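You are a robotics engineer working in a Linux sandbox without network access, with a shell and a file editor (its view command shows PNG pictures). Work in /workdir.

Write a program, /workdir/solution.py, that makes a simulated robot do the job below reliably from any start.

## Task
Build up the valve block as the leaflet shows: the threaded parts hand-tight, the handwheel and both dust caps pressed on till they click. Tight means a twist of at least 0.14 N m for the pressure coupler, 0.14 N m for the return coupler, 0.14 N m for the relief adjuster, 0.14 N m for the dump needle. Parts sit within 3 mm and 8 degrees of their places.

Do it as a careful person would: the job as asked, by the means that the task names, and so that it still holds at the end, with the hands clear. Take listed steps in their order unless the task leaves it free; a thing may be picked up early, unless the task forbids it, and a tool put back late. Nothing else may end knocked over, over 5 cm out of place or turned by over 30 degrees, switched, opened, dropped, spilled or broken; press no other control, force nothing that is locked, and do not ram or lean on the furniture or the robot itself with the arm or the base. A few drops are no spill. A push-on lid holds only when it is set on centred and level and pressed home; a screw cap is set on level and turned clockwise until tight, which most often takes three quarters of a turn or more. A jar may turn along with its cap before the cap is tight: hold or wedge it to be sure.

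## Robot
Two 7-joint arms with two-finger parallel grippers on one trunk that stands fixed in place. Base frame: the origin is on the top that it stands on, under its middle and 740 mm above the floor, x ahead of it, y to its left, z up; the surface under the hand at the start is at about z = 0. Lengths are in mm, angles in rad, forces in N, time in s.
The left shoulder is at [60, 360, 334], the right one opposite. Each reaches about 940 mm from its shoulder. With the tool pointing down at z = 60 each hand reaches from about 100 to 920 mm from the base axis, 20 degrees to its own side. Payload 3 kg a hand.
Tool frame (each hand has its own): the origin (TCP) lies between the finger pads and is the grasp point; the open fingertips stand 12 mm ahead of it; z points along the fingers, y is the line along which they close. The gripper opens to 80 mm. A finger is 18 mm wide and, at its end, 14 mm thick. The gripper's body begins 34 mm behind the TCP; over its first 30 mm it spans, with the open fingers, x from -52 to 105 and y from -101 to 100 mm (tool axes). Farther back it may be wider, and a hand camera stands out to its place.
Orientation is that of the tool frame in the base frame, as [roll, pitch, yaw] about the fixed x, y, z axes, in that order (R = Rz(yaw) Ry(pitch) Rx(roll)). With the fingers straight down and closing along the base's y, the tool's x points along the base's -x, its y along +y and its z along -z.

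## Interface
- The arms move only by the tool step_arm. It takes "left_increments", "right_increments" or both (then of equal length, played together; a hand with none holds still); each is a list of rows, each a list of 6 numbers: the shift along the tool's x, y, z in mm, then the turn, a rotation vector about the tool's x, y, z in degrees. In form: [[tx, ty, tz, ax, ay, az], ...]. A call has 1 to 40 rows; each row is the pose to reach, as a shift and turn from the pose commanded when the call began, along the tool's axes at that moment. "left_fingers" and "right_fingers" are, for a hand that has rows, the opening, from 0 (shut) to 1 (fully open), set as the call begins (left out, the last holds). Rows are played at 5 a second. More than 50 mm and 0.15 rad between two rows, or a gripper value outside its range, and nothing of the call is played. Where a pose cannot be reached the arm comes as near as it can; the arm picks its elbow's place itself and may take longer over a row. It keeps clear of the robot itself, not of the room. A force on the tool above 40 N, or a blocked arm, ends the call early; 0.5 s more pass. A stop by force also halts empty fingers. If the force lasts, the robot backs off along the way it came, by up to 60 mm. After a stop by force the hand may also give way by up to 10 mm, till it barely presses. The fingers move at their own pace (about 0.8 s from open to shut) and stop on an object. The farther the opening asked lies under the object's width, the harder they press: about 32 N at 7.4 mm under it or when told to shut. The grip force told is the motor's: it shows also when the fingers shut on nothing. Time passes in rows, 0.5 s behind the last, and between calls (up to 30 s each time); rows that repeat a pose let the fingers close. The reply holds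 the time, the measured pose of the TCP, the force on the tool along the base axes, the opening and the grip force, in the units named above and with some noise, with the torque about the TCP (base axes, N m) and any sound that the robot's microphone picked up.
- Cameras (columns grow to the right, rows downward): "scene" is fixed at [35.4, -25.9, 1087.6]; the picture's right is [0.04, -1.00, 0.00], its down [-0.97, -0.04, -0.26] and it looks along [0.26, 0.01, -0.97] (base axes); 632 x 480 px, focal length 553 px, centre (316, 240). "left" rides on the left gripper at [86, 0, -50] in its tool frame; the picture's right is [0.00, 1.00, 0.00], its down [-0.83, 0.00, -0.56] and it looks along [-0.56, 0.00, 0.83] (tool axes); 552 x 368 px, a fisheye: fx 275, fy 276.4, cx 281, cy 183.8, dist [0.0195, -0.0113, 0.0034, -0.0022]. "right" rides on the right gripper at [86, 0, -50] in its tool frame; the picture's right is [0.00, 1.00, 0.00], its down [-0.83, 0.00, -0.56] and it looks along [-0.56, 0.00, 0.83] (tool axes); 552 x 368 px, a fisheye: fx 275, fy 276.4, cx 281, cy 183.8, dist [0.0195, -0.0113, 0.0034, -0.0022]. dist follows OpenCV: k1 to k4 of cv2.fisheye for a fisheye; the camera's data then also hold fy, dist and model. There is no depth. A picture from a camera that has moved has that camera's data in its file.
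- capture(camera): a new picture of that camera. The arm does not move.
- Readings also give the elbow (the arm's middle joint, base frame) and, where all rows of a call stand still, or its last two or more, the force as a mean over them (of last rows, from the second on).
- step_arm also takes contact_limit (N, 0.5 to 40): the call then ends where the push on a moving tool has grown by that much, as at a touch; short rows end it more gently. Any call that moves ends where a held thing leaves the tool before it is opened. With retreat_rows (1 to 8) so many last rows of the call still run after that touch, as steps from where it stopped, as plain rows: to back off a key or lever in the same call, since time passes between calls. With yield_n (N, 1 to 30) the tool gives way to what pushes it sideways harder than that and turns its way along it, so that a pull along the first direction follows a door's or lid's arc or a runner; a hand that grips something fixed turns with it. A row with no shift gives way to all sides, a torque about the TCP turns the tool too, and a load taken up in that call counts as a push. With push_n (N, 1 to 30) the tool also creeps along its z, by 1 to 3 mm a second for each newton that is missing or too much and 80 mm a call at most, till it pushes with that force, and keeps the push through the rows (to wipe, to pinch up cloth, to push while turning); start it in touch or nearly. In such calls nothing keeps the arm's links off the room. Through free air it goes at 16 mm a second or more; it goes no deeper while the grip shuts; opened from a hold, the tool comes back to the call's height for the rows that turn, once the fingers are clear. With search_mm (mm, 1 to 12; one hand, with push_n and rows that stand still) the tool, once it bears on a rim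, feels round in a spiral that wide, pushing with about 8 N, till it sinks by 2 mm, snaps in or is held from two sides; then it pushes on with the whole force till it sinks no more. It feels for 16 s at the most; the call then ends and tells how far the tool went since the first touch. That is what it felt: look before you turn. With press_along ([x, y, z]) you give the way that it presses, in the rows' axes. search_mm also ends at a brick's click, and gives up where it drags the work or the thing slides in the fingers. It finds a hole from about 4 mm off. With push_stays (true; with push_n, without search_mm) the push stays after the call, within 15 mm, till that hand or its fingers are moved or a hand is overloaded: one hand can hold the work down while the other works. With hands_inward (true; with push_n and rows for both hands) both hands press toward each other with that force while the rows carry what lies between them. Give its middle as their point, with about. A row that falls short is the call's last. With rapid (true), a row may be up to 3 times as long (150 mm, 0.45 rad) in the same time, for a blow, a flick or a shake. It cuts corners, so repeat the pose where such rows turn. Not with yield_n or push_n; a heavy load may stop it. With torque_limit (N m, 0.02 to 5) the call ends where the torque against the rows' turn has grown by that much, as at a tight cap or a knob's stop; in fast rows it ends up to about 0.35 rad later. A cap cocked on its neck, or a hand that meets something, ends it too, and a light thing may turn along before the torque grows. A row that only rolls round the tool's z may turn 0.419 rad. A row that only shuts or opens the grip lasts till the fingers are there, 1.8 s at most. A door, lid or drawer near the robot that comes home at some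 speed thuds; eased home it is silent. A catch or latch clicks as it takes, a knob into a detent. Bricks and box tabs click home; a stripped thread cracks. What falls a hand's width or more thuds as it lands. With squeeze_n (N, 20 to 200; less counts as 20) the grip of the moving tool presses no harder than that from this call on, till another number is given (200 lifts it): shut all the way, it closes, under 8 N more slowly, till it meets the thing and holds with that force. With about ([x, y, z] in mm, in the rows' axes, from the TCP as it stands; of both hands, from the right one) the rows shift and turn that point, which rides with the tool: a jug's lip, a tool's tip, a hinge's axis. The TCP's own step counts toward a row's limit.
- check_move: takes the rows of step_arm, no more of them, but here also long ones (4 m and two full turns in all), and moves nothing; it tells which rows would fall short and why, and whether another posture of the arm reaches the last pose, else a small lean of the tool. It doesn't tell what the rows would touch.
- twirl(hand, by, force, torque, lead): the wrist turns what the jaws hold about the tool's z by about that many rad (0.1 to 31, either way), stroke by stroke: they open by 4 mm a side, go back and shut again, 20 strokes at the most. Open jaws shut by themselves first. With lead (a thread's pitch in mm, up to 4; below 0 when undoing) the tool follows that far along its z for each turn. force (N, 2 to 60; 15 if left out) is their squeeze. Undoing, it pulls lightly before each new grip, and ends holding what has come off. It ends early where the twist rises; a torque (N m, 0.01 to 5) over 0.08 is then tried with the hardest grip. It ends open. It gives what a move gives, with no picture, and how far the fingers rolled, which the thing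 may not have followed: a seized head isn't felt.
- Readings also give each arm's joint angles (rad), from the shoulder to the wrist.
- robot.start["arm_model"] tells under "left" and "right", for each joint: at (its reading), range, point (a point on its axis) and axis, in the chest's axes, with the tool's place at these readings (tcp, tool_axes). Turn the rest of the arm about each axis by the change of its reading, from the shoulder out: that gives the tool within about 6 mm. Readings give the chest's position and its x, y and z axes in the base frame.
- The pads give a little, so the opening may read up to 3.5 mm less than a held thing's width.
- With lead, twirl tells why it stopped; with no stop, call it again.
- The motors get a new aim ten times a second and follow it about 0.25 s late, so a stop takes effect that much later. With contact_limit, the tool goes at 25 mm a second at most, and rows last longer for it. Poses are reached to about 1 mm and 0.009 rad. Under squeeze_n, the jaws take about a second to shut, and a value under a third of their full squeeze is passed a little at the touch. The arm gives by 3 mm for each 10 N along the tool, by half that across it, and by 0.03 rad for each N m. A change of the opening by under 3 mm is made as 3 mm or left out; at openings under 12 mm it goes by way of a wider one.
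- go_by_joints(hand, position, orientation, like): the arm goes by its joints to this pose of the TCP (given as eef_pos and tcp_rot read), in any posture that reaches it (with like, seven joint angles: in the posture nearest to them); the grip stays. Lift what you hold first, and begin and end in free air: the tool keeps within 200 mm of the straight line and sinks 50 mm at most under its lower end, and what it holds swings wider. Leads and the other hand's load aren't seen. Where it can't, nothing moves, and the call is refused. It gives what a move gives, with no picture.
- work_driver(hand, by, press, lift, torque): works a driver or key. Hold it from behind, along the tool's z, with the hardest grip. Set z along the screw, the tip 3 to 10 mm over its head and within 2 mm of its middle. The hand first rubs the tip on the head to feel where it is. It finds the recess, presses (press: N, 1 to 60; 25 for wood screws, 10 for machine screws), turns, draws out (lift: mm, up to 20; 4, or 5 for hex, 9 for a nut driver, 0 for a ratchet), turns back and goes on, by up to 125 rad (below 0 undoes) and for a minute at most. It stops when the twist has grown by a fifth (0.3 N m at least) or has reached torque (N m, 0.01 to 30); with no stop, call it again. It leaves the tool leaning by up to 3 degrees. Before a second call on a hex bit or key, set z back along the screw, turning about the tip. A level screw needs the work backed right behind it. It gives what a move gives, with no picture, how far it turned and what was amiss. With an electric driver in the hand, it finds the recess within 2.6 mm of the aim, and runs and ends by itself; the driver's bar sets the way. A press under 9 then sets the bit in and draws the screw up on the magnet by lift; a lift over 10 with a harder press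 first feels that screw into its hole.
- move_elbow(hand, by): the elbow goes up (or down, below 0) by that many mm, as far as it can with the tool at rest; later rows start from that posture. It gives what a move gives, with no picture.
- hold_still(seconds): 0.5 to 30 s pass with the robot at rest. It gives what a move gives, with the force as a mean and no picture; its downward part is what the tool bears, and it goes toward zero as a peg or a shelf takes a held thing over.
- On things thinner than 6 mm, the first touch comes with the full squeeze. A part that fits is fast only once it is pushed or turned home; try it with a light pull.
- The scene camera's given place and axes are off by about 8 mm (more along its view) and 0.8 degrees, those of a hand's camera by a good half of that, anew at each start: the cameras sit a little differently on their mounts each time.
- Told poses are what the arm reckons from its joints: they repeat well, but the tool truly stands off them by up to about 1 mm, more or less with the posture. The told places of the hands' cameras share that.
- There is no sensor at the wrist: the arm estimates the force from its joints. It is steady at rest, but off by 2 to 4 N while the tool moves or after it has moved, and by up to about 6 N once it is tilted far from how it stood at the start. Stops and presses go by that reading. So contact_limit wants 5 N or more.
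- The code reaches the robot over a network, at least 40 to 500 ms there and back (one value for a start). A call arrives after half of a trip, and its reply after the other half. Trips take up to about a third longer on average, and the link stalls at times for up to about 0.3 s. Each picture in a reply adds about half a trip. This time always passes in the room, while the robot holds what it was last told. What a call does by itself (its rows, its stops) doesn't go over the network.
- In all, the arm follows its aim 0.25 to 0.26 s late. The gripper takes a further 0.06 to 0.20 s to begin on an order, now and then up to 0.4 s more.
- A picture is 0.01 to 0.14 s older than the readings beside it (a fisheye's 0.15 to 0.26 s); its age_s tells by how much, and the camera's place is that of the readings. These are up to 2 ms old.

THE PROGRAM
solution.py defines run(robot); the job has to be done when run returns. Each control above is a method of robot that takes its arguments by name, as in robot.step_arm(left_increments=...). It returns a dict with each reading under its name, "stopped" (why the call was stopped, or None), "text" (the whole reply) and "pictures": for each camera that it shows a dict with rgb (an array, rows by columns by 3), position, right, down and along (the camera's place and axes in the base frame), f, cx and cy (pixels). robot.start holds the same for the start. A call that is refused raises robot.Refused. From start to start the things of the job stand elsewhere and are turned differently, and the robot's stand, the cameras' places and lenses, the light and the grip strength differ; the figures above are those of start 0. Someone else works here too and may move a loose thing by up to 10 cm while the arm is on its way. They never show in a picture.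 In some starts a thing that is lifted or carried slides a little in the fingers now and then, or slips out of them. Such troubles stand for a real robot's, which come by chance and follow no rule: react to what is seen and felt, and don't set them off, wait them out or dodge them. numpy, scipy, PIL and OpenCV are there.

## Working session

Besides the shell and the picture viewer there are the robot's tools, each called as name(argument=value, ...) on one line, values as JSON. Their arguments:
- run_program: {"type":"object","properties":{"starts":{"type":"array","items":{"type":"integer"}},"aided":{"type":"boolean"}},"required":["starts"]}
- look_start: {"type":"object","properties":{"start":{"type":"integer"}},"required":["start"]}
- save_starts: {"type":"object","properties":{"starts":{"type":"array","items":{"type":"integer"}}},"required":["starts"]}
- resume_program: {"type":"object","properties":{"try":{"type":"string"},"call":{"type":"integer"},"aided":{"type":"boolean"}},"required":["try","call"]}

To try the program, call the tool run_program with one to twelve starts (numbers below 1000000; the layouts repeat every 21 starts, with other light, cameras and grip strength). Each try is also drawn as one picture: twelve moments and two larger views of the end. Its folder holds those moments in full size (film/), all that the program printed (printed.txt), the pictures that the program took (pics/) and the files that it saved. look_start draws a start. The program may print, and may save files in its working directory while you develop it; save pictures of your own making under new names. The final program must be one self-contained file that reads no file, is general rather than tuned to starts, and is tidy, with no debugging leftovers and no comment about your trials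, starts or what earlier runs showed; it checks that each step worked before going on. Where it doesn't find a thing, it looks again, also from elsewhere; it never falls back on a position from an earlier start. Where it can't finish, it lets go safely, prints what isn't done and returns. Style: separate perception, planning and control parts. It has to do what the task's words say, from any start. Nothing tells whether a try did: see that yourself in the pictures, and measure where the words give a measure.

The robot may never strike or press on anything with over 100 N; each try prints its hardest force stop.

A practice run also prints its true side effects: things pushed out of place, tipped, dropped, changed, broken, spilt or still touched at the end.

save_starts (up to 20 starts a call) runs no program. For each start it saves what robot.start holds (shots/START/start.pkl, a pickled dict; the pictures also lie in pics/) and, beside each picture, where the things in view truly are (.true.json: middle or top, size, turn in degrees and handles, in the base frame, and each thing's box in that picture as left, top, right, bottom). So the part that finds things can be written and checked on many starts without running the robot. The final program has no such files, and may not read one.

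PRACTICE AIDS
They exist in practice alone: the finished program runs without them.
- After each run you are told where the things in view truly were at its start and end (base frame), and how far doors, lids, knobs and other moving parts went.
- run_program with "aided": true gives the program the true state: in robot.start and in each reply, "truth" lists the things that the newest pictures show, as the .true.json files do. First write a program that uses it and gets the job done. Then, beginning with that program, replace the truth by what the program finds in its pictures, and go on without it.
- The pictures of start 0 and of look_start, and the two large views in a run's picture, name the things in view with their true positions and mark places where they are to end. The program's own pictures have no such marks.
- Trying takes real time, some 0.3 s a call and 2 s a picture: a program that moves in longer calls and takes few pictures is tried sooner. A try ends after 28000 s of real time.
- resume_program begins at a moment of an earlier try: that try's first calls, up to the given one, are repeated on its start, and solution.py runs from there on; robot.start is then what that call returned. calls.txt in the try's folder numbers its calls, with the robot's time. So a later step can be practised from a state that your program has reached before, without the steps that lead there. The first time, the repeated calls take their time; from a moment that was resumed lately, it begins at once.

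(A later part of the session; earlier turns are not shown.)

```bash
cd /workdir && sed -n 1,560p solution.py
```

```text
"""Builds up the valve block as its leaflet shows.

Layout of this file: geometry and the catalogue of parts, perception, planning, control, the job.
Lengths are in mm, in the robot's base frame unless a name says otherwise; angles in degrees,
joint angles in rad.
"""
import warnings
from contextlib import contextmanager, suppress
from copy import deepcopy
from dataclasses import dataclass, field, replace
from functools import lru_cache
from itertools import compress, product

import cv2
import numpy as np
from scipy import ndimage
from scipy.optimize import least_squares
from scipy.sparse.csgraph import dijkstra
from scipy.spatial.transform import Rotation

HANDS = ("left", "right")
UP = np.array([0.0, 0.0, 1.0])
DOWN = np.diag([-1.0, 1.0, -1.0])            # fingers down, hand camera on the robot's side
RANDOM = np.random.default_rng(0)

warnings.filterwarnings("ignore", "Gimbal lock")                 # any of the equivalent angles will do


class Trouble(Exception):
    """A step did not work out; the message says which and how."""


# ======================================================================================
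# Geometry
# ======================================================================================

def turn(axis, degrees):
    """The rotation about x, y or z by this angle, or the rotations by these angles."""
    return Rotation.from_rotvec(np.multiply.outer(np.radians(degrees), np.eye(3)["xyz".index(axis)])).as_matrix()


def unit(v):
    v = np.asarray(v, float)
    return v / np.maximum(np.linalg.norm(v, axis=-1, keepdims=True), 1e-9)


def nearest_rotation(matrix):
    u, _, vt = np.linalg.svd(matrix)
    return u @ vt


def frame_along(axis):
    """A rotation whose third column is this axis, and whose second column is level."""
    side = np.cross(UP, axis)
    side = unit(side) if np.linalg.norm(side) > 1e-4 else np.array([0.0, 1.0, 0.0])
    return np.column_stack([np.cross(side, axis), side, axis])


def angle_between(a, b):
    return float(np.degrees(np.arccos(np.clip(unit(a) @ unit(b), -1, 1))))


@dataclass
class Pose:
    p: np.ndarray
    R: np.ndarray

    def __matmul__(self, other):
        return Pose(self.p + self.R @ other.p, self.R @ other.R)

    def apply(self, points):
        return np.asarray(points, float) @ self.R.T + self.p

    def inverse(self):
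        return Pose(-self.R.T @ self.p, self.R.T)

    def shifted(self, by):
        return Pose(self.p + by, self.R)

    @property
    def z(self):
        return self.R[:, 2]


def nudged(figures):
    """A motion, from three shifts and a rotation vector in degrees."""
    return Pose(np.array(figures[:3], float), cv2.Rodrigues(np.radians(np.array(figures[3:6], float)))[0])


def figures_of(motion):
    return np.r_[motion.p, Rotation.from_matrix(motion.R).as_rotvec(degrees=True)]


@dataclass
class Solid:
    """A box with rounded upright edges; with the largest rounding it is a cylinder."""
    pose: Pose
    half: tuple
    rounding: float = 0.0

    def grown(self, by):
        return Solid(self.pose, tuple(half + by for half in self.half), self.rounding + by)


def box(frame, low, high, rounding=0.0):
    low, high = np.array(low, float), np.array(high, float)
    return Solid(Pose(frame.apply((low + high) / 2), frame.R), tuple((high - low) / 2), rounding)


def cylinder(frame, radius, low, high):
    return box(frame, (-radius, -radius, low), (radius, radius, high), radius)


def level(x, y, z=0.0, yaw=0.0):
    return Pose(np.array([x, y, z], float), turn("z", yaw))


def distance_to(solids, points):
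    """Signed distance from each point to the nearest of the solids."""
    nearest = np.full(points.shape[:-1], np.inf)
    for solid in solids:
        local = np.abs((points - solid.pose.p) @ solid.pose.R) - solid.half
        x, y, z = local[..., 0] + solid.rounding, local[..., 1] + solid.rounding, local[..., 2]
        flat = np.hypot(np.maximum(x, 0), np.maximum(y, 0)) + np.minimum(np.maximum(x, y), 0) - solid.rounding
        gap = np.hypot(np.maximum(flat, 0), np.maximum(z, 0)) + np.minimum(np.maximum(flat, z), 0)
        nearest = np.minimum(nearest, gap)
    return nearest


def first_hit(solids, origin, rays):
    """How far each unit ray goes till it meets one of the solids, and which one it meets."""
    depth, which = np.full(rays.shape[:-1], np.inf), np.full(rays.shape[:-1], -1)
    for index, solid in enumerate(solids):
        start, way = (origin - solid.pose.p) @ solid.pose.R, rays @ solid.pose.R + 1e-12
        a, b = (-start - solid.half) / way, (-start + solid.half) / way
        enter, leave = np.minimum(a, b), np.maximum(a, b)
        enter = np.maximum(np.maximum(enter[..., 0], enter[..., 1]), enter[..., 2])
        leave = np.minimum(np.minimum(leave[..., 0], leave[..., 1]), leave[..., 2])
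        if solid.rounding == solid.half[0]:
            flat = way[..., 0] ** 2 + way[..., 1] ** 2
            middle = -(way[..., 0] * start[..., 0] + way[..., 1] * start[..., 1]) / flat
            outside = start[..., 0] ** 2 + start[..., 1] ** 2 - solid.rounding ** 2
            chord = np.sqrt(np.maximum(middle ** 2 - outside / flat, 0))
            enter, leave = np.maximum(enter, middle - chord), np.minimum(leave, middle + chord)
        met = (enter < leave) & (enter > 0) & (enter < depth)
        depth[met], which[met] = enter[met], index
    return depth, which


def in_sight(solids, eye, points, slack=1.5):
    """Which points have none of the solids between them and the eye."""
    towards = points - eye
    return first_hit(solids, eye, unit(towards))[0] > np.linalg.norm(towards, axis=-1) - slack


def grid(*axes):
    """All combinations of the values along each axis, one to a row."""
    return np.stack(np.meshgrid(*axes, indexing="ij"), -1).reshape(-1, len(axes)).astype(float)


# ======================================================================================
# The catalogue: parts, fixtures and the leaflet's steps
# ======================================================================================

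@dataclass(frozen=True, eq=False)
class Kind:
    """A sort of part: a stack of round bands from its foot up."""
    name: str
    finish: str
    bands: tuple                             # each as top and radius, and its finish if that differs
    grip: float                              # the height at which the fingers take it best
    spots: tuple = (None, None)              # radius and finish of a disc on its foot, and on its top
    hexagon: int = -1                        # the band that is six-sided; its radius is to the flats
    lean: float = 0.0                        # when it lies, its top end sinks by this angle
    reversible: bool = False                 # both its ends are alike
    hollow: bool = False                     # its ends differ in little more than the hollow in its foot

    @property
    def height(self):
        return self.bands[-1][0]

    @property
    def radius(self):
        return max(radius for _, _, radius in self.sections())

    @property
    def size(self):
        """How far it reaches from its centre."""
        return np.hypot(self.radius, self.height / 2)

    @property
    def twirl_opening(self):
        return 2.32 * self.radius_at(self.grip - 8) + 10

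    def sections(self):
        """Bottom, top and outermost radius of each band."""
        bottoms = [0] + [band[0] for band in self.bands]
        return [(bottom, top, radius / np.cos(np.pi / 6) if index == self.hexagon else radius)
                for index, (bottom, (top, radius, *_)) in enumerate(zip(bottoms, self.bands))]

    def radius_at(self, heights):
        tops, radii = np.array([band[:2] for band in self.bands]).T
        return radii[np.minimum(np.searchsorted(tops, heights), len(tops) - 1)]

    def depth(self, axis):
        """How far it reaches down from its centre when its axis points this way."""
        ends = np.array([section[:2] for section in self.sections()]) - self.height / 2
        return (np.array([[band[1]] for band in self.bands]) * np.hypot(*axis[:2]) - ends * axis[2]).max()

    def resting(self, floor_point, yaw, tilt):
        """Its pose when it rests with its middle over this point, tilted so far towards this yaw."""
        R = turn("z", yaw) @ turn("y", tilt)
        return Pose(floor_point + self.depth(R[:, 2]) * UP - R[:, 2] * self.height / 2, R)


CHECK_POPPET = Kind("check poppet", "steel", ((2, 5), (12, 7), (42, 3.5)), 36, lean=7)
RELIEF_POPPET = Kind("relief poppet", "brass", ((2, 6), (12, 8.5), (42, 4.5)), 36, lean=8)
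CHECK_SPRING = Kind("check spring", "coil", ((32, 6.8),), 26, spots=((4.3, "coil"),) * 2, reversible=True)
RELIEF_SPRING = Kind("relief spring", "red", ((32, 8.3),), 26, spots=((5.3, "red"),) * 2, reversible=True)
PRESSURE_COUPLER = Kind("pressure coupler", "brass", ((9, 10), (24, 13.5), (32, 12), (56, 15), (66, 12, "steel")), 46,
                        spots=((7.5, "black"), (8.5, "black")), hexagon=1)
RETURN_COUPLER = Kind("return coupler", "steel", ((9, 10), (24, 13.5), (37, 12), (56, 9)), 39,
                      spots=((7.5, "black"), (4.8, "black")), hexagon=1, lean=7)
ADJUSTER = Kind("relief adjuster", "black", ((9, 11.5), (38, 16)), 34, spots=((9, "black"), (7.5, "red")))
NEEDLE = Kind("dump needle", "steel", ((7, 2.5), (17, 9), (32, 12), (44, 8), (56, 5)), 35, hexagon=2)
WHEEL = Kind("dump handwheel", "yellow", ((17, 20),), 15, spots=((5.3, "yellow"), (6.8, "black")))
RED_CAP = Kind("pressure dust cap", "red", ((18, 15.2),), 15, spots=((12.3, "red"), None), hollow=True)
BLUE_CAP = Kind("return dust cap", "blue", ((19, 12.5), (23, 13.3)), 17, spots=((9.5, "blue"), None), hollow=True)

PORTS = {"P": (28, 36, 10.4), "T": (28, -36, 10.4), "RELIEF": (-28, 36, 12), "DUMP": (-28, -36, 9.6)}


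@dataclass(frozen=True)
class Step:
    """A part to be fitted: its foot is brought down to `entry`, and ends at the height `home`."""
    kind: Kind
    port: str
    fastening: str
    entry: float
    home: float

    def __str__(self):
        return f"{self.kind.name} at {self.port}"


STEPS = (
    Step(CHECK_POPPET, "P", "none", 38, 30), Step(CHECK_POPPET, "T", "none", 38, 30),
    Step(RELIEF_POPPET, "RELIEF", "none", 38, 30),
    Step(CHECK_SPRING, "P", "none", 48, 42), Step(CHECK_SPRING, "T", "none", 48, 42),
    Step(RELIEF_SPRING, "RELIEF", "none", 48, 42),
    Step(PRESSURE_COUPLER, "P", "screw", 56, 50.5), Step(RETURN_COUPLER, "T", "screw", 56, 50.5),
    Step(ADJUSTER, "RELIEF", "screw", 56, 51), Step(NEEDLE, "DUMP", "screw", 48, 42),
    Step(WHEEL, "DUMP", "press", 88, 86),
    Step(RED_CAP, "P", "press", 112, 108.5), Step(BLUE_CAP, "T", "press", 91.5, 88.5),
)
KINDS = tuple(dict.fromkeys(step.kind for step in STEPS))
TIGHT = 0.25                                 # N m; safely over the 0.14 that the leaflet asks for
THREAD_PITCH = 1.5
PRESS_FORCE = 30
SEAT_TOLERANCE = 3.0
ATTEMPTS, SEARCHES = 12, 5
PROBES = [np.zeros(3)] + [radius * turn("z", yaw + 25 * radius)[:, 0]        # offsets for feeling round a port
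                          for radius in (1.1, 2.2) for yaw in range(0, 720, 144)]


@dataclass(frozen=True, eq=False)
class Fixture:
    """A box that stands on the bench, with holes (x, y, radius) in its top."""
    name: str
    size: tuple                              # half its length, half its width, its height
    corner: float
    aside: float                             # how far to the left of the block its place is
    holes: tuple


BLOCK = Fixture("valve block", (57.5, 72.5, 60), 6, 0, tuple(PORTS.values()))
POPPET_BOARD = Fixture("poppet board", (55, 85, 20), 10, 235,
                       tuple((x, y, r) for x in (28, -28) for y, r in ((55, 7.7), (0, 7.7), (-55, 9.2))))
COUPLER_BOARD = Fixture("coupler board", (62, 75, 24), 10, -235,
                        ((32, 38, 10.7), (32, -38, 10.7), (-32, 38, 12.2), (-32, -38, 9.7)))
FIXTURES = (BLOCK, POPPET_BOARD, COUPLER_BOARD)
LEAFLET_WIDTH, LEAFLET_HEIGHT, LEAFLET_LEAN = 420, 297, 27
MAT = ((-370, -670, 0), (440, 655, 0))       # the corners of the bench's mat, from the block,
WORK_AREA = ((-290, -600, 0), (330, 600, 0))  # and of its middle, where parts are looked for first
LOOSE_HEIGHT = 78                            # no loose part stands taller than this


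@dataclass(eq=False)
class Item:
    """A part as it was seen: the pose of its foot, with z along the part."""
    kind: Kind
    pose: Pose
    support: float = 0.0                     # how much of the pictures it accounts for
    match: float = 0.0                       # that as a share of what it would at best

    @property
    def centre(self):
        return self.pose.apply((0, 0, self.kind.height / 2))

    @property
    def top(self):
        return self.centre[2] + self.kind.depth(-self.pose.z)

    @property
    def bottom(self):
        return self.centre[2] - self.kind.depth(self.pose.z)

    @property
    def tilt(self):
        return angle_between(self.pose.z, UP)

    @property
    def stands(self):
        """On its foot or on its head."""
        return abs(self.tilt - 90) > 82

    def reversed(self):
        return Item(self.kind, self.pose @ Pose(self.kind.height * UP, turn("y", 180)), self.support, self.match)

    def solids(self):
        return [cylinder(self.pose, radius, bottom, top) for bottom, top, radius in self.kind.sections()]

    def hull(self):
        return cylinder(self.pose, self.kind.radius, 0, self.kind.height)


def lacking(items):
    """The kinds of which the job takes more than there are among these parts."""
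    return [kind for kind in KINDS
            if sum(item.kind is kind for item in items) < sum(step.kind is kind for step in STEPS)]


@dataclass
class Bench:
    """What is known of the things on the bench."""
    block: Pose = None
    leaflet: Pose = None                     # the middle of its lower edge, x pointing behind it
    loose: list = field(default_factory=list)
    fitted: list = field(default_factory=list)

    def unfitted(self):
        return lacking(self.fitted)

    def missing(self):
        return lacking(self.fitted + self.loose)

    def loose_of(self, kind):
        return [item for item in self.loose if item.kind is kind]

    def place(self, fixture):
        return self.block @ level(0, fixture.aside)

    def seat(self, step, height):
        return self.block @ level(*PORTS[step.port][:2], height)

    def stack(self, step):
        """The parts that are at a step's port."""
        return [item for item in self.fitted if np.linalg.norm((item.pose.p - self.seat(step, 0).p)[:2]) < 10]

    def mouth(self, step):
        """The height of the topmost thing at a step's port."""
        return max([BLOCK.size[2]] + [item.top for item in self.stack(step)])

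    def bodies(self):
        """The block, the boards and the block's base plate."""
        solids = [box(self.place(f), (-f.size[0], -f.size[1], 0), f.size, f.corner) for f in FIXTURES]
        return solids + [box(self.block, (-72.5, -112.5, 0), (72.5, 112.5, 10))]

    def hardware(self):
        """The clamps and bolts that hold the block."""
        block = self.block
        return ([box(block, (-12.5, -95, 10), (12.5, 95, 27))]
                + [cylinder(block @ level(0, y), 6, 10, 33) for y in (-83.5, 83.5)]
                + [cylinder(block @ level(x, y), 7, 10, 16) for x, y in grid((-63.5, 63.5), (-103.5, 103.5))])

    def stand(self, margin=0.0):
        """The leaflet and its stand."""
        face, side = Pose(self.leaflet.p, self.leaflet.R @ turn("y", LEAFLET_LEAN)), LEAFLET_WIDTH / 2 + margin
        return [box(face, (-margin, -side, -20), (60, side, LEAFLET_HEIGHT + margin)),
                box(self.leaflet, (60, -side, 0), (195 + margin, side, 120))]

    def furniture(self):
        """The sign on its post at the bench's far corner, and the things on the next bench."""
        return [box(self.block, (410, -900, 0), (900, -190, 720)), box(self.block, (-400, -2000, 0), (500, -950, 320))]

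    def mat(self):
        return box(self.block, MAT[0] - 200 * UP, MAT[1] + 200 * UP)

    def holes(self):
        return [cylinder(self.place(f) @ level(x, y), radius + 2, f.size[2] - 1, f.size[2] + 1)
                for f in FIXTURES for x, y, radius in f.holes]

    def prints(self):
        """Where there are coloured marks that are no parts: on the leaflet and on the block's sides."""
        return self.stand(8) + [box(self.block, (-60, -75, 12), (60, 75, 59))]

    def fixed(self):
        return self.bodies() + self.hardware() + (self.stand() if self.leaflet else [])

    def parts(self):
        return [solid for item in self.loose + self.fitted for solid in item.solids()]

    def obstacles(self, without=()):
        if self.leaflet is None:
            return [box(level(0, 0), (-500, -1500, 0), (1500, 1500, LEAFLET_HEIGHT)),
                    box(level(0, 0), (650, -1500, 0), (1500, 100, 720))]
        return (self.bodies() + self.hardware() + self.stand(4) + self.furniture()
                + [item.hull() for item in self.loose if item not in without]
                + [solid for item in self.fitted if item not in without for solid in item.solids()
                   if solid.pose.p[2] + solid.half[2] > BLOCK.size[2]])

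    def has_room_for(self, item):
        """Whether a part could be where it seems to be, clear of the other things and resting on something."""
        axis = item.pose.apply(np.outer(np.linspace(2, item.kind.height - 2, 7), UP))
        solids = self.bodies() + self.hardware()[:1] + self.stand() + self.parts()
        return distance_to(solids, axis).min() > 0 and -3 < item.bottom - self.floor_under(item) < 2

    def props(self, item):
        """Whether there is something that a part touches and could lean on."""
        rims = np.vstack([ring(radius, z) for bottom, top, radius in item.kind.sections()
                          for z in np.linspace(bottom, top, 4)])
        rims = item.pose.apply(rims[:, :3])
        return distance_to(self.fixed() + self.parts(), rims[rims[:, 2] > rims[:, 2].min() + 5]).min() < 2.5

    def floor_under(self, item):
        """The height of the highest face under a part that it may rest on."""
        ends = item.pose.apply(np.outer((0, 0.5, 1), UP) * item.kind.height)
        floors = self.floor((ends[:, None] + grid((-5, 0, 5), (-5, 0, 5), (0,))).reshape(-1, 3))
        return floors[floors < item.bottom + 4].max(initial=0)

    def floor(self, points):
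        """The height of what a part would stand on at these places."""
        above = np.c_[points[:, :2], np.full(len(points), 100.0)]
        return 100 - np.minimum(first_hit(self.bodies(), above, np.tile(-UP, (len(points), 1)))[0], 100)


# ======================================================================================
# Perception: pictures, and fitting outlines to their edges
# ======================================================================================

FINGER_CORNERS = (grid((-9, 9), (0, 14), (-8, 11)),
                  np.r_[grid((-10, 10), (3, 16), (-5,)), grid((-11, 11), (12, 31), (-25, -40))])


def sample(image, pixels):
    """The image's values at these places, which may lie between pixels; zero outside."""
    flat = np.ascontiguousarray(pixels, np.float32).reshape(1, -1, 2)
    pieces = [cv2.remap(image, flat[:, i:i + 30000], None, cv2.INTER_LINEAR)[0] for i in range(0, flat.shape[1], 30000)]
    return np.concatenate(pieces or [image[0, :0]]).reshape(pixels.shape[:-1] + image.shape[2:]).astype(np.float32)


class View:
    """A picture of a hand's fisheye camera, with the pose of that camera."""

    def __init__(self, hand, picture, tool, mount, opening):
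        self.hand, self.tool, self.camera = hand, tool, tool @ mount
        self.focal, self.centre = np.float32([picture["f"], picture["fy"]]), np.float32([picture["cx"], picture["cy"]])
        self.fisheye = np.float32(picture["dist"])
        self.fine = cv2.GaussianBlur(np.asarray(picture["rgb"], np.uint16) * 256, (0, 0), 0.7)
        self.grain = max(float(np.median(np.linalg.norm(np.diff(self.rgb[::4], axis=1), axis=-1))), 0.8)
        self.open = self._open_part(opening)

    @property
    def rgb(self):
        return self.fine.astype(np.float32) / 256

    def colours(self, pixels):
        return sample(self.fine, pixels) / 256

    def _stretch(self, angle):
        """How much farther from the picture's middle the lens puts a ray than its angle alone would."""
        square, (k1, k2, k3, k4) = np.minimum(angle * angle, 1.7), self.fisheye
        return 1 + square * (k1 + square * (k2 + square * (k3 + square * k4)))

    def lens(self, points):
        """Pixels of points that are given in the camera's own frame."""
        x, y, z = points[..., 0], points[..., 1], points[..., 2]
        aside = np.sqrt(x * x + y * y + 1e-9)
        angle = np.arctan2(aside, z)
        scale, pixels = angle * self._stretch(angle) / aside, np.empty(x.shape + (2,), x.dtype)
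        pixels[..., 0] = x * scale * self.focal[0] + self.centre[0]
        pixels[..., 1] = y * scale * self.focal[1] + self.centre[1]
        return pixels

    def project(self, points):
        return self.lens(np.float32(points @ self.camera.R) - np.float32(self.camera.p @ self.camera.R))

    def rays(self, pixels):
        flat = (pixels - self.centre) / self.focal
        angle = bent = np.maximum(np.linalg.norm(flat, axis=-1, keepdims=True), 1e-9)
        for _ in range(3):
            angle = bent / self._stretch(angle)
        return np.concatenate([flat * np.sin(angle) / bent, np.cos(angle)], -1) @ self.camera.R.T

    def _open_part(self, opening):
        """Marks the pixels that lie within the lens's circle and show nothing of the hand."""
        rows, columns = np.indices(self.fine.shape[:2])
        mask = (np.hypot(columns - self.centre[0], rows - self.centre[1]) < 1.02 * self.focal[0]).astype(np.uint8)
        mask[-30:] = 0
        for side, corners in product((1, -1), FINGER_CORNERS):
            pixels = self.project(self.tool.apply((corners + (0, opening / 2, 0)) * (1, side, 1)))
            cv2.fillConvexPoly(mask, cv2.convexHull(np.int32(pixels + 0.5)), 0)
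        return cv2.erode(mask, np.ones((5, 5)), borderValue=0)

    def sees(self, points, solids=()):
        """Which points lie in the open part of the picture with none of the solids before them."""
        return in_sight(solids, self.camera.p, points) & (sample(self.open, self.project(points)) > 0.5)

    def edges_near(self, pixels, normals, reach):
        """For each pixel the offset along its normal to the best edge, and a weight for it."""
        offsets = np.arange(-reach - 2, reach + 2.01, 0.5)
        line_of = pixels[:, None] + offsets[:, None] * normals[:, None]
        before, after = (self.colours(line_of + side * normals[:, None, ::-1] * (1, -1)) for side in (-1, 1))
        profile, offsets = before + after, offsets[2:-2]
        across, along = (profile[:, 2:] - profile[:, :-2]) / 2, (after - before)[:, 1:-1] / 2
        strength = np.maximum(np.linalg.norm(across, axis=-1) - np.linalg.norm(along, axis=-1), 0) / self.grain
        before, here, after = strength[:, :-2], strength[:, 1:-1], strength[:, 2:]
        merit = np.sqrt(here) * ((here >= before) & (here > after)) * np.exp(-0.5 * (offsets / reach) ** 2)
        best = (np.arange(len(pixels)), merit.argmax(1))
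        shift = 0.25 * (after - before)[best] / np.maximum((2 * here - before - after)[best], 1e-6)
        return offsets[best[1]] + np.clip(shift, -0.25, 0.25), np.clip((merit[best] ** 2 - 1.2) / 4, 0, 1)


def ring(radius, z, x=0.0, y=0.0, step=2.5):
    """An outline is an array of points, each with its tangent. This one is a level circle."""
    angles = np.linspace(0, 2 * np.pi, max(8, int(2 * np.pi * radius / step)), endpoint=False)
    c, s, zero = np.cos(angles), np.sin(angles), np.zeros_like(angles)
    return np.c_[x + radius * c, y + radius * s, zero + z, -s, c, zero]


def line(start, end, step=5.0):
    way = np.subtract(end, start)
    count = max(1, round(np.linalg.norm(way) / step))
    return np.c_[start + way * (np.arange(count)[:, None] + 0.5) / count, np.tile(unit(way), (count, 1))]


def rectangle(half_x, half_y, z, corner):
    """The straight sides of a level rectangle whose corners are cut."""
    return np.vstack([line((s * half_x, corner - half_y, z), (s * half_x, half_y - corner, z)) for s in (1, -1)]
                     + [line((corner - half_x, s * half_y, z), (half_x - corner, s * half_y, z)) for s in (1, -1)])


def trace(view, pose, outline):
    """Pixels and normals of an outline that stands at this pose in the camera's frame."""
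    pixels = view.lens(pose.apply(outline[:, :3]))
    along = unit(view.lens(pose.apply(outline[:, :3] + 0.2 * outline[:, 3:])) - pixels)
    return pixels, along[:, ::-1] * (1, -1)


def align(views, outlines, place, guess, leeway, reaches):
    """Fit figures so that outlines fall on the edges of their views, one outline for each view.

    place(figures) gives the outlines' poses in their cameras' frames, outlines(poses) what can be seen
    of them there. Returns the figures, and for each view the share of its outline that found an edge.
    """
    figures, leeway = np.array(guess, float), np.asarray(leeway, float)
    for reach in reaches:
        poses, pulls = place(figures), []
        for view, pose, outline in zip(views, poses, outlines(poses)):
            pixels, normals = trace(view, pose, outline)
```

run_program(starts=[200,201,202,203,204,205,206,207])

```text
start 200: the program ran to its end; ended at 1680 s after 813 calls; force stops 0; side effects: none; picture: runs/035_start200/film.png
truly, at the start (base frame, mm): check poppet middle [247.0, 387.0, 21.0], turned 168.0 degrees; check spring middle [264.0, 126.0, 26.0], turned 0.0 degrees; check poppet middle [355.0, 67.0, 31.0], turned -93.0 degrees; check spring middle [185.0, 198.0, 16.0], turned -150.0 degrees; relief poppet middle [66.0, 115.0, 21.0], turned 14.0 degrees; relief spring middle [176.0, 242.0, 16.0], turned 133.0 degrees; pressure coupler middle [193.0, -80.0, 33.0], turned -134.0 degrees; return coupler middle [400.0, 50.0, 28.0], turned -10.0 degrees; relief adjuster middle [179.0, 33.0, 19.0], turned 121.0 degrees; dump needle middle [243.0, -348.0, 28.0], turned -163.0 degrees; pressure dust cap middle [57.0, -85.0, 9.0], turned -168.0 degrees; return dust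 cap middle [376.0, -424.0, 12.0], turned 57.0 degrees; dump handwheel middle [393.0, 289.0, 9.0], turned -57.0 degrees; leaflet middle [565.0, 71.0, 133.0], turned -89.0 degrees; poppet board middle [290.0, 255.0, 10.0], turned -90.0 degrees; coupler board middle [290.0, -215.0, 12.0], turned -90.0 degrees
truly, at the end (base frame, mm): pressure coupler middle [318.0, 56.0, 83.0], turned -89.0 degrees; return coupler middle [318.0, -16.0, 78.0], turned -21.0 degrees; relief adjuster middle [262.0, 56.0, 69.0], turned 122.0 degrees; dump needle middle [262.0, -16.0, 70.0], turned 166.0 degrees; pressure dust cap middle [318.0, 56.0, 119.0], turned -150.0 degrees; return dust cap middle [318.0, -16.0, 100.0], turned 117.0 degrees; dump handwheel middle [262.0, -16.0, 95.0], turned -117.0 degrees
The valve block is built up.

start 201: the program ran to its end; ended at 1879 s after 914 calls; force stops 0; side effects: none; picture: runs/035_start201/film.png
truly, at the start (base frame, mm): check poppet middle [111.0, -153.0, 21.0], turned -83.0 degrees; check spring middle [379.0, 334.0, 16.0], turned -25.0 degrees; check poppet middle [135.0, -78.0, 21.0], turned -147.0 degrees; check spring middle [185.0, 229.0, 16.0], turned 118.0 degrees; relief poppet middle [330.0, 247.0, 21.0], turned -116.0 degrees; relief spring middle [75.0, -57.0, 16.0], turned 37.0 degrees; pressure coupler middle [424.0, -207.0, 15.0], turned 96.0 degrees; return coupler middle [404.0, -337.0, 28.0], turned 107.0 degrees; relief adjuster middle [180.0, -165.0, 16.0], turned -93.0 degrees; dump needle middle [273.0, -495.0, 28.0], turned 32.0 degrees; pressure dust cap middle [175.0, -527.0, 9.0], turned 142.0 degrees; return dust cap middle [328.0, -570.0, 12.0], turned 43.0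 degrees; dump handwheel middle [389.0, 23.0, 9.0], turned -160.0 degrees; leaflet middle [565.0, -79.0, 133.0], turned -93.0 degrees; coupler board middle [290.0, -365.0, 12.0], turned -90.0 degrees; poppet board middle [290.0, 105.0, 10.0], turned -90.0 degrees
truly, at the end (base frame, mm): pressure coupler middle [318.0, -94.0, 83.0], turned -32.0 degrees; return coupler middle [318.0, -166.0, 78.0], turned 122.0 degrees; relief adjuster middle [262.0, -94.0, 69.0], turned 24.0 degrees; pressure dust cap middle [318.0, -94.0, 119.0], turned -155.0 degrees; return dust cap middle [318.0, -166.0, 101.0], turned -151.0 degrees; dump handwheel middle [262.0, -166.0, 95.0], turned 170.0 degrees
The valve block is built up.

start 202: the program ran to its end; ended at 2327 s after 889 calls; force stops 0; side effects: none; picture: runs/035_start202/film.png
truly, at the start (base frame, mm): check poppet middle [384.0, -45.0, 21.0], turned 139.0 degrees; check spring middle [332.0, -122.0, 7.0], turned 91.0 degrees; check poppet middle [135.0, -211.0, 21.0], turned 28.0 degrees; check spring middle [337.0, -177.0, 16.0], turned -71.0 degrees; relief poppet middle [116.0, 156.0, 21.0], turned -6.0 degrees; relief spring middle [106.0, 36.0, 16.0], turned 143.0 degrees; pressure coupler middle [318.0, -567.0, 33.0], turned -92.0 degrees; return coupler middle [368.0, -352.0, 28.0], turned 62.0 degrees; relief adjuster middle [136.0, -646.0, 19.0], turned -107.0 degrees; dump needle middle [337.0, -676.0, 28.0], turned -166.0 degrees; pressure dust cap middle [16.0, -504.0, 9.0], turned 133.0 degrees; return dust cap middle [126.0, -464.0, 12.0], turned 166.0 degrees; dump handwheel middle [21.0, -98.0, 9.0], turned 71.0 degrees; leaflet middle [528.0, -151.0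, 133.0], turned -91.0 degrees; coupler board middle [240.0, -465.0, 12.0], turned -90.0 degrees
truly, at the end (base frame, mm): pressure coupler middle [268.0, -194.0, 83.0], turned -11.0 degrees; return coupler middle [268.0, -266.0, 78.0], turned 62.0 degrees; relief adjuster middle [212.0, -194.0, 69.0], turned -32.0 degrees; dump needle middle [212.0, -266.0, 70.0], turned -161.0 degrees; pressure dust cap middle [268.0, -194.0, 119.0], turned -106.0 degrees; return dust cap middle [268.0, -266.0, 101.0], turned -132.0 degrees; dump handwheel middle [212.0, -266.0, 95.0], turned -124.0 degrees
The valve block is built up.

start 203: the program ran to its end; ended at 2185 s after 884 calls; force stops 0; side effects: none; picture: runs/035_start203/film.png
truly, at the start (base frame, mm): check poppet middle [230.0, 282.0, 21.0], turned -28.0 degrees; check spring middle [328.0, 321.0, 16.0], turned -62.0 degrees; check poppet middle [429.0, 114.0, 21.0], turned 21.0 degrees; check spring middle [461.0, 202.0, 16.0], turned 111.0 degrees; relief poppet middle [177.0, -46.0, 7.0], turned -84.0 degrees; relief spring middle [138.0, -66.0, 16.0], turned -47.0 degrees; pressure coupler middle [258.0, -445.0, 33.0], turned 104.0 degrees; return coupler middle [168.0, -284.0, 28.0], turned 10.0 degrees; relief adjuster middle [222.0, -171.0, 29.0], turned -41.0 degrees; dump needle middle [326.0, -452.0, 28.0], turned -42.0 degrees; pressure dust cap middle [382.0, -459.0, 9.0], turned 82.0 degrees; dump handwheel middle [79.0, 137.0, 9.0], turned -134.0 degrees; leaflet middle [578.0, -206.0, 133.0], turned -76.0 degrees; poppet board middle [290.0, 155.0, 10.0], turned -90.0 degrees; coupler board middle [290.0, -315.0, 12.0], turned -90.0 degrees
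truly, at the end (base frame, mm): pressure coupler middle [318.0, -44.0, 83.0], turned -139.0 degrees; return coupler middle [318.0, -116.0, 78.0], turned 28.0 degrees; relief adjuster middle [262.0, -44.0, 69.0], turned 6.0 degrees; pressure dust cap middle [318.0, -44.0, 119.0], turned 141.0 degrees; return dust cap middle [318.0, -116.0, 100.0], turned 76.0 degrees; dump handwheel middle [262.0, -116.0, 95.0], turned -91.0 degrees
The valve block is built up.

start 204: the program ran to its end; ended at 2145 s after 938 calls; force stops 0; side effects: none; picture: runs/035_start204/film.png
truly, at the start (base frame, mm): check poppet middle [383.0, 13.0, 21.0], turned 19.0 degrees; check spring middle [403.0, -60.0, 16.0], turned -22.0 degrees; check poppet middle [405.0, -170.0, 21.0], turned -167.0 degrees; check spring middle [319.0, -65.0, 26.0], turned -99.0 degrees; relief poppet middle [414.0, -21.0, 21.0], turned 172.0 degrees; relief spring middle [426.0, 108.0, 16.0], turned -106.0 degrees; pressure coupler middle [256.0, -545.0, 33.0], turned 91.0 degrees; return coupler middle [150.0, -190.0, 13.0], turned -71.0 degrees; relief adjuster middle [408.0, -290.0, 19.0], turned 52.0 degrees; dump needle middle [202.0, -608.0, 28.0], turned 111.0 degrees; pressure dust cap middle [174.0, -280.0, 9.0], turned -47.0 degrees; return dust cap middle [396.0, -376.0, 12.0], turned -167.0 degrees; dump handwheel middle [381.0, 199.0, 9.0], turned -65.0 degrees; leaflet middle [586.0, -145.0, 133.0], turned -102.0 degrees; coupler board middle [290.0, -415.0, 12.0], turned -90.0 degrees; poppet board middle [290.0, 55.0, 10.0], turned -90.0 degrees
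truly, at the end (base frame, mm): pressure coupler middle [318.0, -144.0, 83.0], turned -180.0 degrees; return coupler middle [318.0, -216.0, 78.0], turned -180.0 degrees; relief adjuster middle [262.0, -144.0, 69.0], turned 53.0 degrees; dump needle middle [262.0, -216.0, 70.0], turned -166.0 degrees; pressure dust cap middle [318.0, -144.0, 117.0], turned -41.0 degrees; return dust cap middle [318.0, -216.0, 101.0], turned -136.0 degrees; dump handwheel middle [262.0, -216.0, 95.0], turned -35.0 degrees
return coupler at T: the part slipped out of the fingers
The valve block is built up.

start 205: the program ran to its end; ended at 2045 s after 953 calls; force stops 0; side effects: none; picture: runs/035_start205/film.png
truly, at the start (base frame, mm): check poppet middle [401.0, 44.0, 21.0], turned -133.0 degrees; check spring middle [432.0, 193.0, 16.0], turned 18.0 degrees; check poppet middle [196.0, 42.0, 21.0], turned 179.0 degrees; check spring middle [180.0, -42.0, 16.0], turned 124.0 degrees; relief poppet middle [407.0, -35.0, 21.0], turned 46.0 degrees; relief spring middle [322.0, -188.0, 26.0], turned -51.0 degrees; pressure coupler middle [153.0, -159.0, 33.0], turned -153.0 degrees; return coupler middle [313.0, -495.0, 28.0], turned 32.0 degrees; relief adjuster middle [415.0, -359.0, 19.0], turned -70.0 degrees; dump needle middle [174.0, -271.0, 28.0], turned 19.0 degrees; pressure dust cap middle [184.0, -352.0, 9.0], turned 31.0 degrees; return dust cap middle [200.0, -435.0, 12.0], turned 16.0 degrees; dump handwheel middle [292.0, 403.0, 9.0], turned 57.0 degrees; leaflet middle [552.0, -82.0, 133.0], turned -92.0 degrees; coupler board middle [290.0, -315.0, 12.0], turned -90.0 degrees; poppet board middle [290.0, 155.0, 10.0], turned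 -90.0 degrees
truly, at the end (base frame, mm): pressure coupler middle [318.0, -44.0, 83.0], turned -137.0 degrees; return coupler middle [318.0, -116.0, 78.0], turned -60.0 degrees; relief adjuster middle [262.0, -44.0, 69.0], turned -70.0 degrees; dump needle middle [262.0, -116.0, 70.0], turned -13.0 degrees; pressure dust cap middle [318.0, -44.0, 119.0], turned -5.0 degrees; return dust cap middle [318.0, -116.0, 101.0], turned 64.0 degrees; dump handwheel middle [262.0, -116.0, 95.0], turned 10.0 degrees
check poppet at T: the part slipped out of the fingers
return coupler at T: the part slipped out of the fingers
The valve block is built up.

start 206: the program ran to its end; ended at 1983 s after 885 calls; force stops 0; side effects: none; picture: runs/035_start206/film.png
truly, at the start (base frame, mm): check poppet middle [297.0, 318.0, 21.0], turned -14.0 degrees; check spring middle [166.0, -143.0, 16.0], turned -68.0 degrees; check poppet middle [428.0, 51.0, 21.0], turned 101.0 degrees; check spring middle [176.0, 256.0, 16.0], turned -132.0 degrees; relief poppet middle [138.0, 78.0, 21.0], turned -25.0 degrees; relief spring middle [193.0, 295.0, 16.0], turned 11.0 degrees; pressure coupler middle [391.0, -1.0, 33.0], turned -144.0 degrees; return coupler middle [413.0, -377.0, 28.0], turned 141.0 degrees; relief adjuster middle [419.0, -286.0, 19.0], turned -65.0 degrees; dump needle middle [96.0, -193.0, 28.0], turned 66.0 degrees; pressure dust cap middle [385.0, -463.0, 9.0], turned 172.0 degrees; dump handwheel middle [95.0, -26.0, 9.0], turned -157.0 degrees; leaflet middle [575.0, -121.0, 133.0], turned -84.0 degrees; poppet board middle [290.0, 155.0, 10.0], turned -90.0 degrees; coupler board middle [290.0, -315.0, 12.0], turned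 -90.0 degrees
truly, at the end (base frame, mm): pressure coupler middle [318.0, -44.0, 83.0], turned -113.0 degrees; return coupler middle [318.0, -116.0, 78.0], turned -174.0 degrees; relief adjuster middle [262.0, -44.0, 69.0], turned -19.0 degrees; dump needle middle [262.0, -116.0, 70.0], turned 127.0 degrees; pressure dust cap middle [318.0, -44.0, 119.0], turned -113.0 degrees; return dust cap middle [318.0, -116.0, 100.0], turned -104.0 degrees; dump handwheel middle [262.0, -116.0, 95.0], turned -132.0 degrees
check spring at T: the part slipped out of the fingers
The valve block is built up.

start 207: the program ran to its end; ended at 1723 s after 857 calls; force stops 0; side effects: none; picture: runs/035_start207/film.png
truly, at the start (base frame, mm): check poppet middle [298.0, 436.0, 21.0], turned 163.0 degrees; check spring middle [132.0, 214.0, 16.0], turned 106.0 degrees; check poppet middle [356.0, 21.0, 31.0], turned -169.0 degrees; check spring middle [144.0, -33.0, 16.0], turned 115.0 degrees; relief poppet middle [175.0, 154.0, 21.0], turned -68.0 degrees; relief spring middle [348.0, 131.0, 26.0], turned -157.0 degrees; pressure coupler middle [419.0, -153.0, 33.0], turned 159.0 degrees; return coupler middle [330.0, -377.0, 28.0], turned 155.0 degrees; relief adjuster middle [207.0, -369.0, 19.0], turned -155.0 degrees; dump needle middle [259.0, -423.0, 28.0], turned -65.0 degrees; pressure dust cap middle [124.0, -187.0, 9.0], turned -89.0 degrees; return dust cap middle [425.0, -84.0, 12.0], turned 8.0 degrees; dump handwheel middle [390.0, 293.0, 9.0], turned -150.0 degrees; leaflet middle [597.0, 74.0, 133.0], turned -81.0 degrees; poppet board middle [290.0, 255.0, 10.0], turned -90.0 degrees; coupler board middle [290.0,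 -215.0, 12.0], turned -90.0 degrees
truly, at the end (base frame, mm): pressure coupler middle [318.0, 56.0, 83.0], turned -171.0 degrees; return coupler middle [318.0, -16.0, 78.0], turned -175.0 degrees; relief adjuster middle [262.0, 56.0, 69.0], turned 161.0 degrees; dump needle middle [262.0, -16.0, 70.0], turned 100.0 degrees; pressure dust cap middle [318.0, 56.0, 119.0], turned -59.0 degrees; return dust cap middle [318.0, -16.0, 101.0], turned 38.0 degrees; dump handwheel middle [262.0, -16.0, 95.0], turned 135.0 degrees
The valve block is built up.
```

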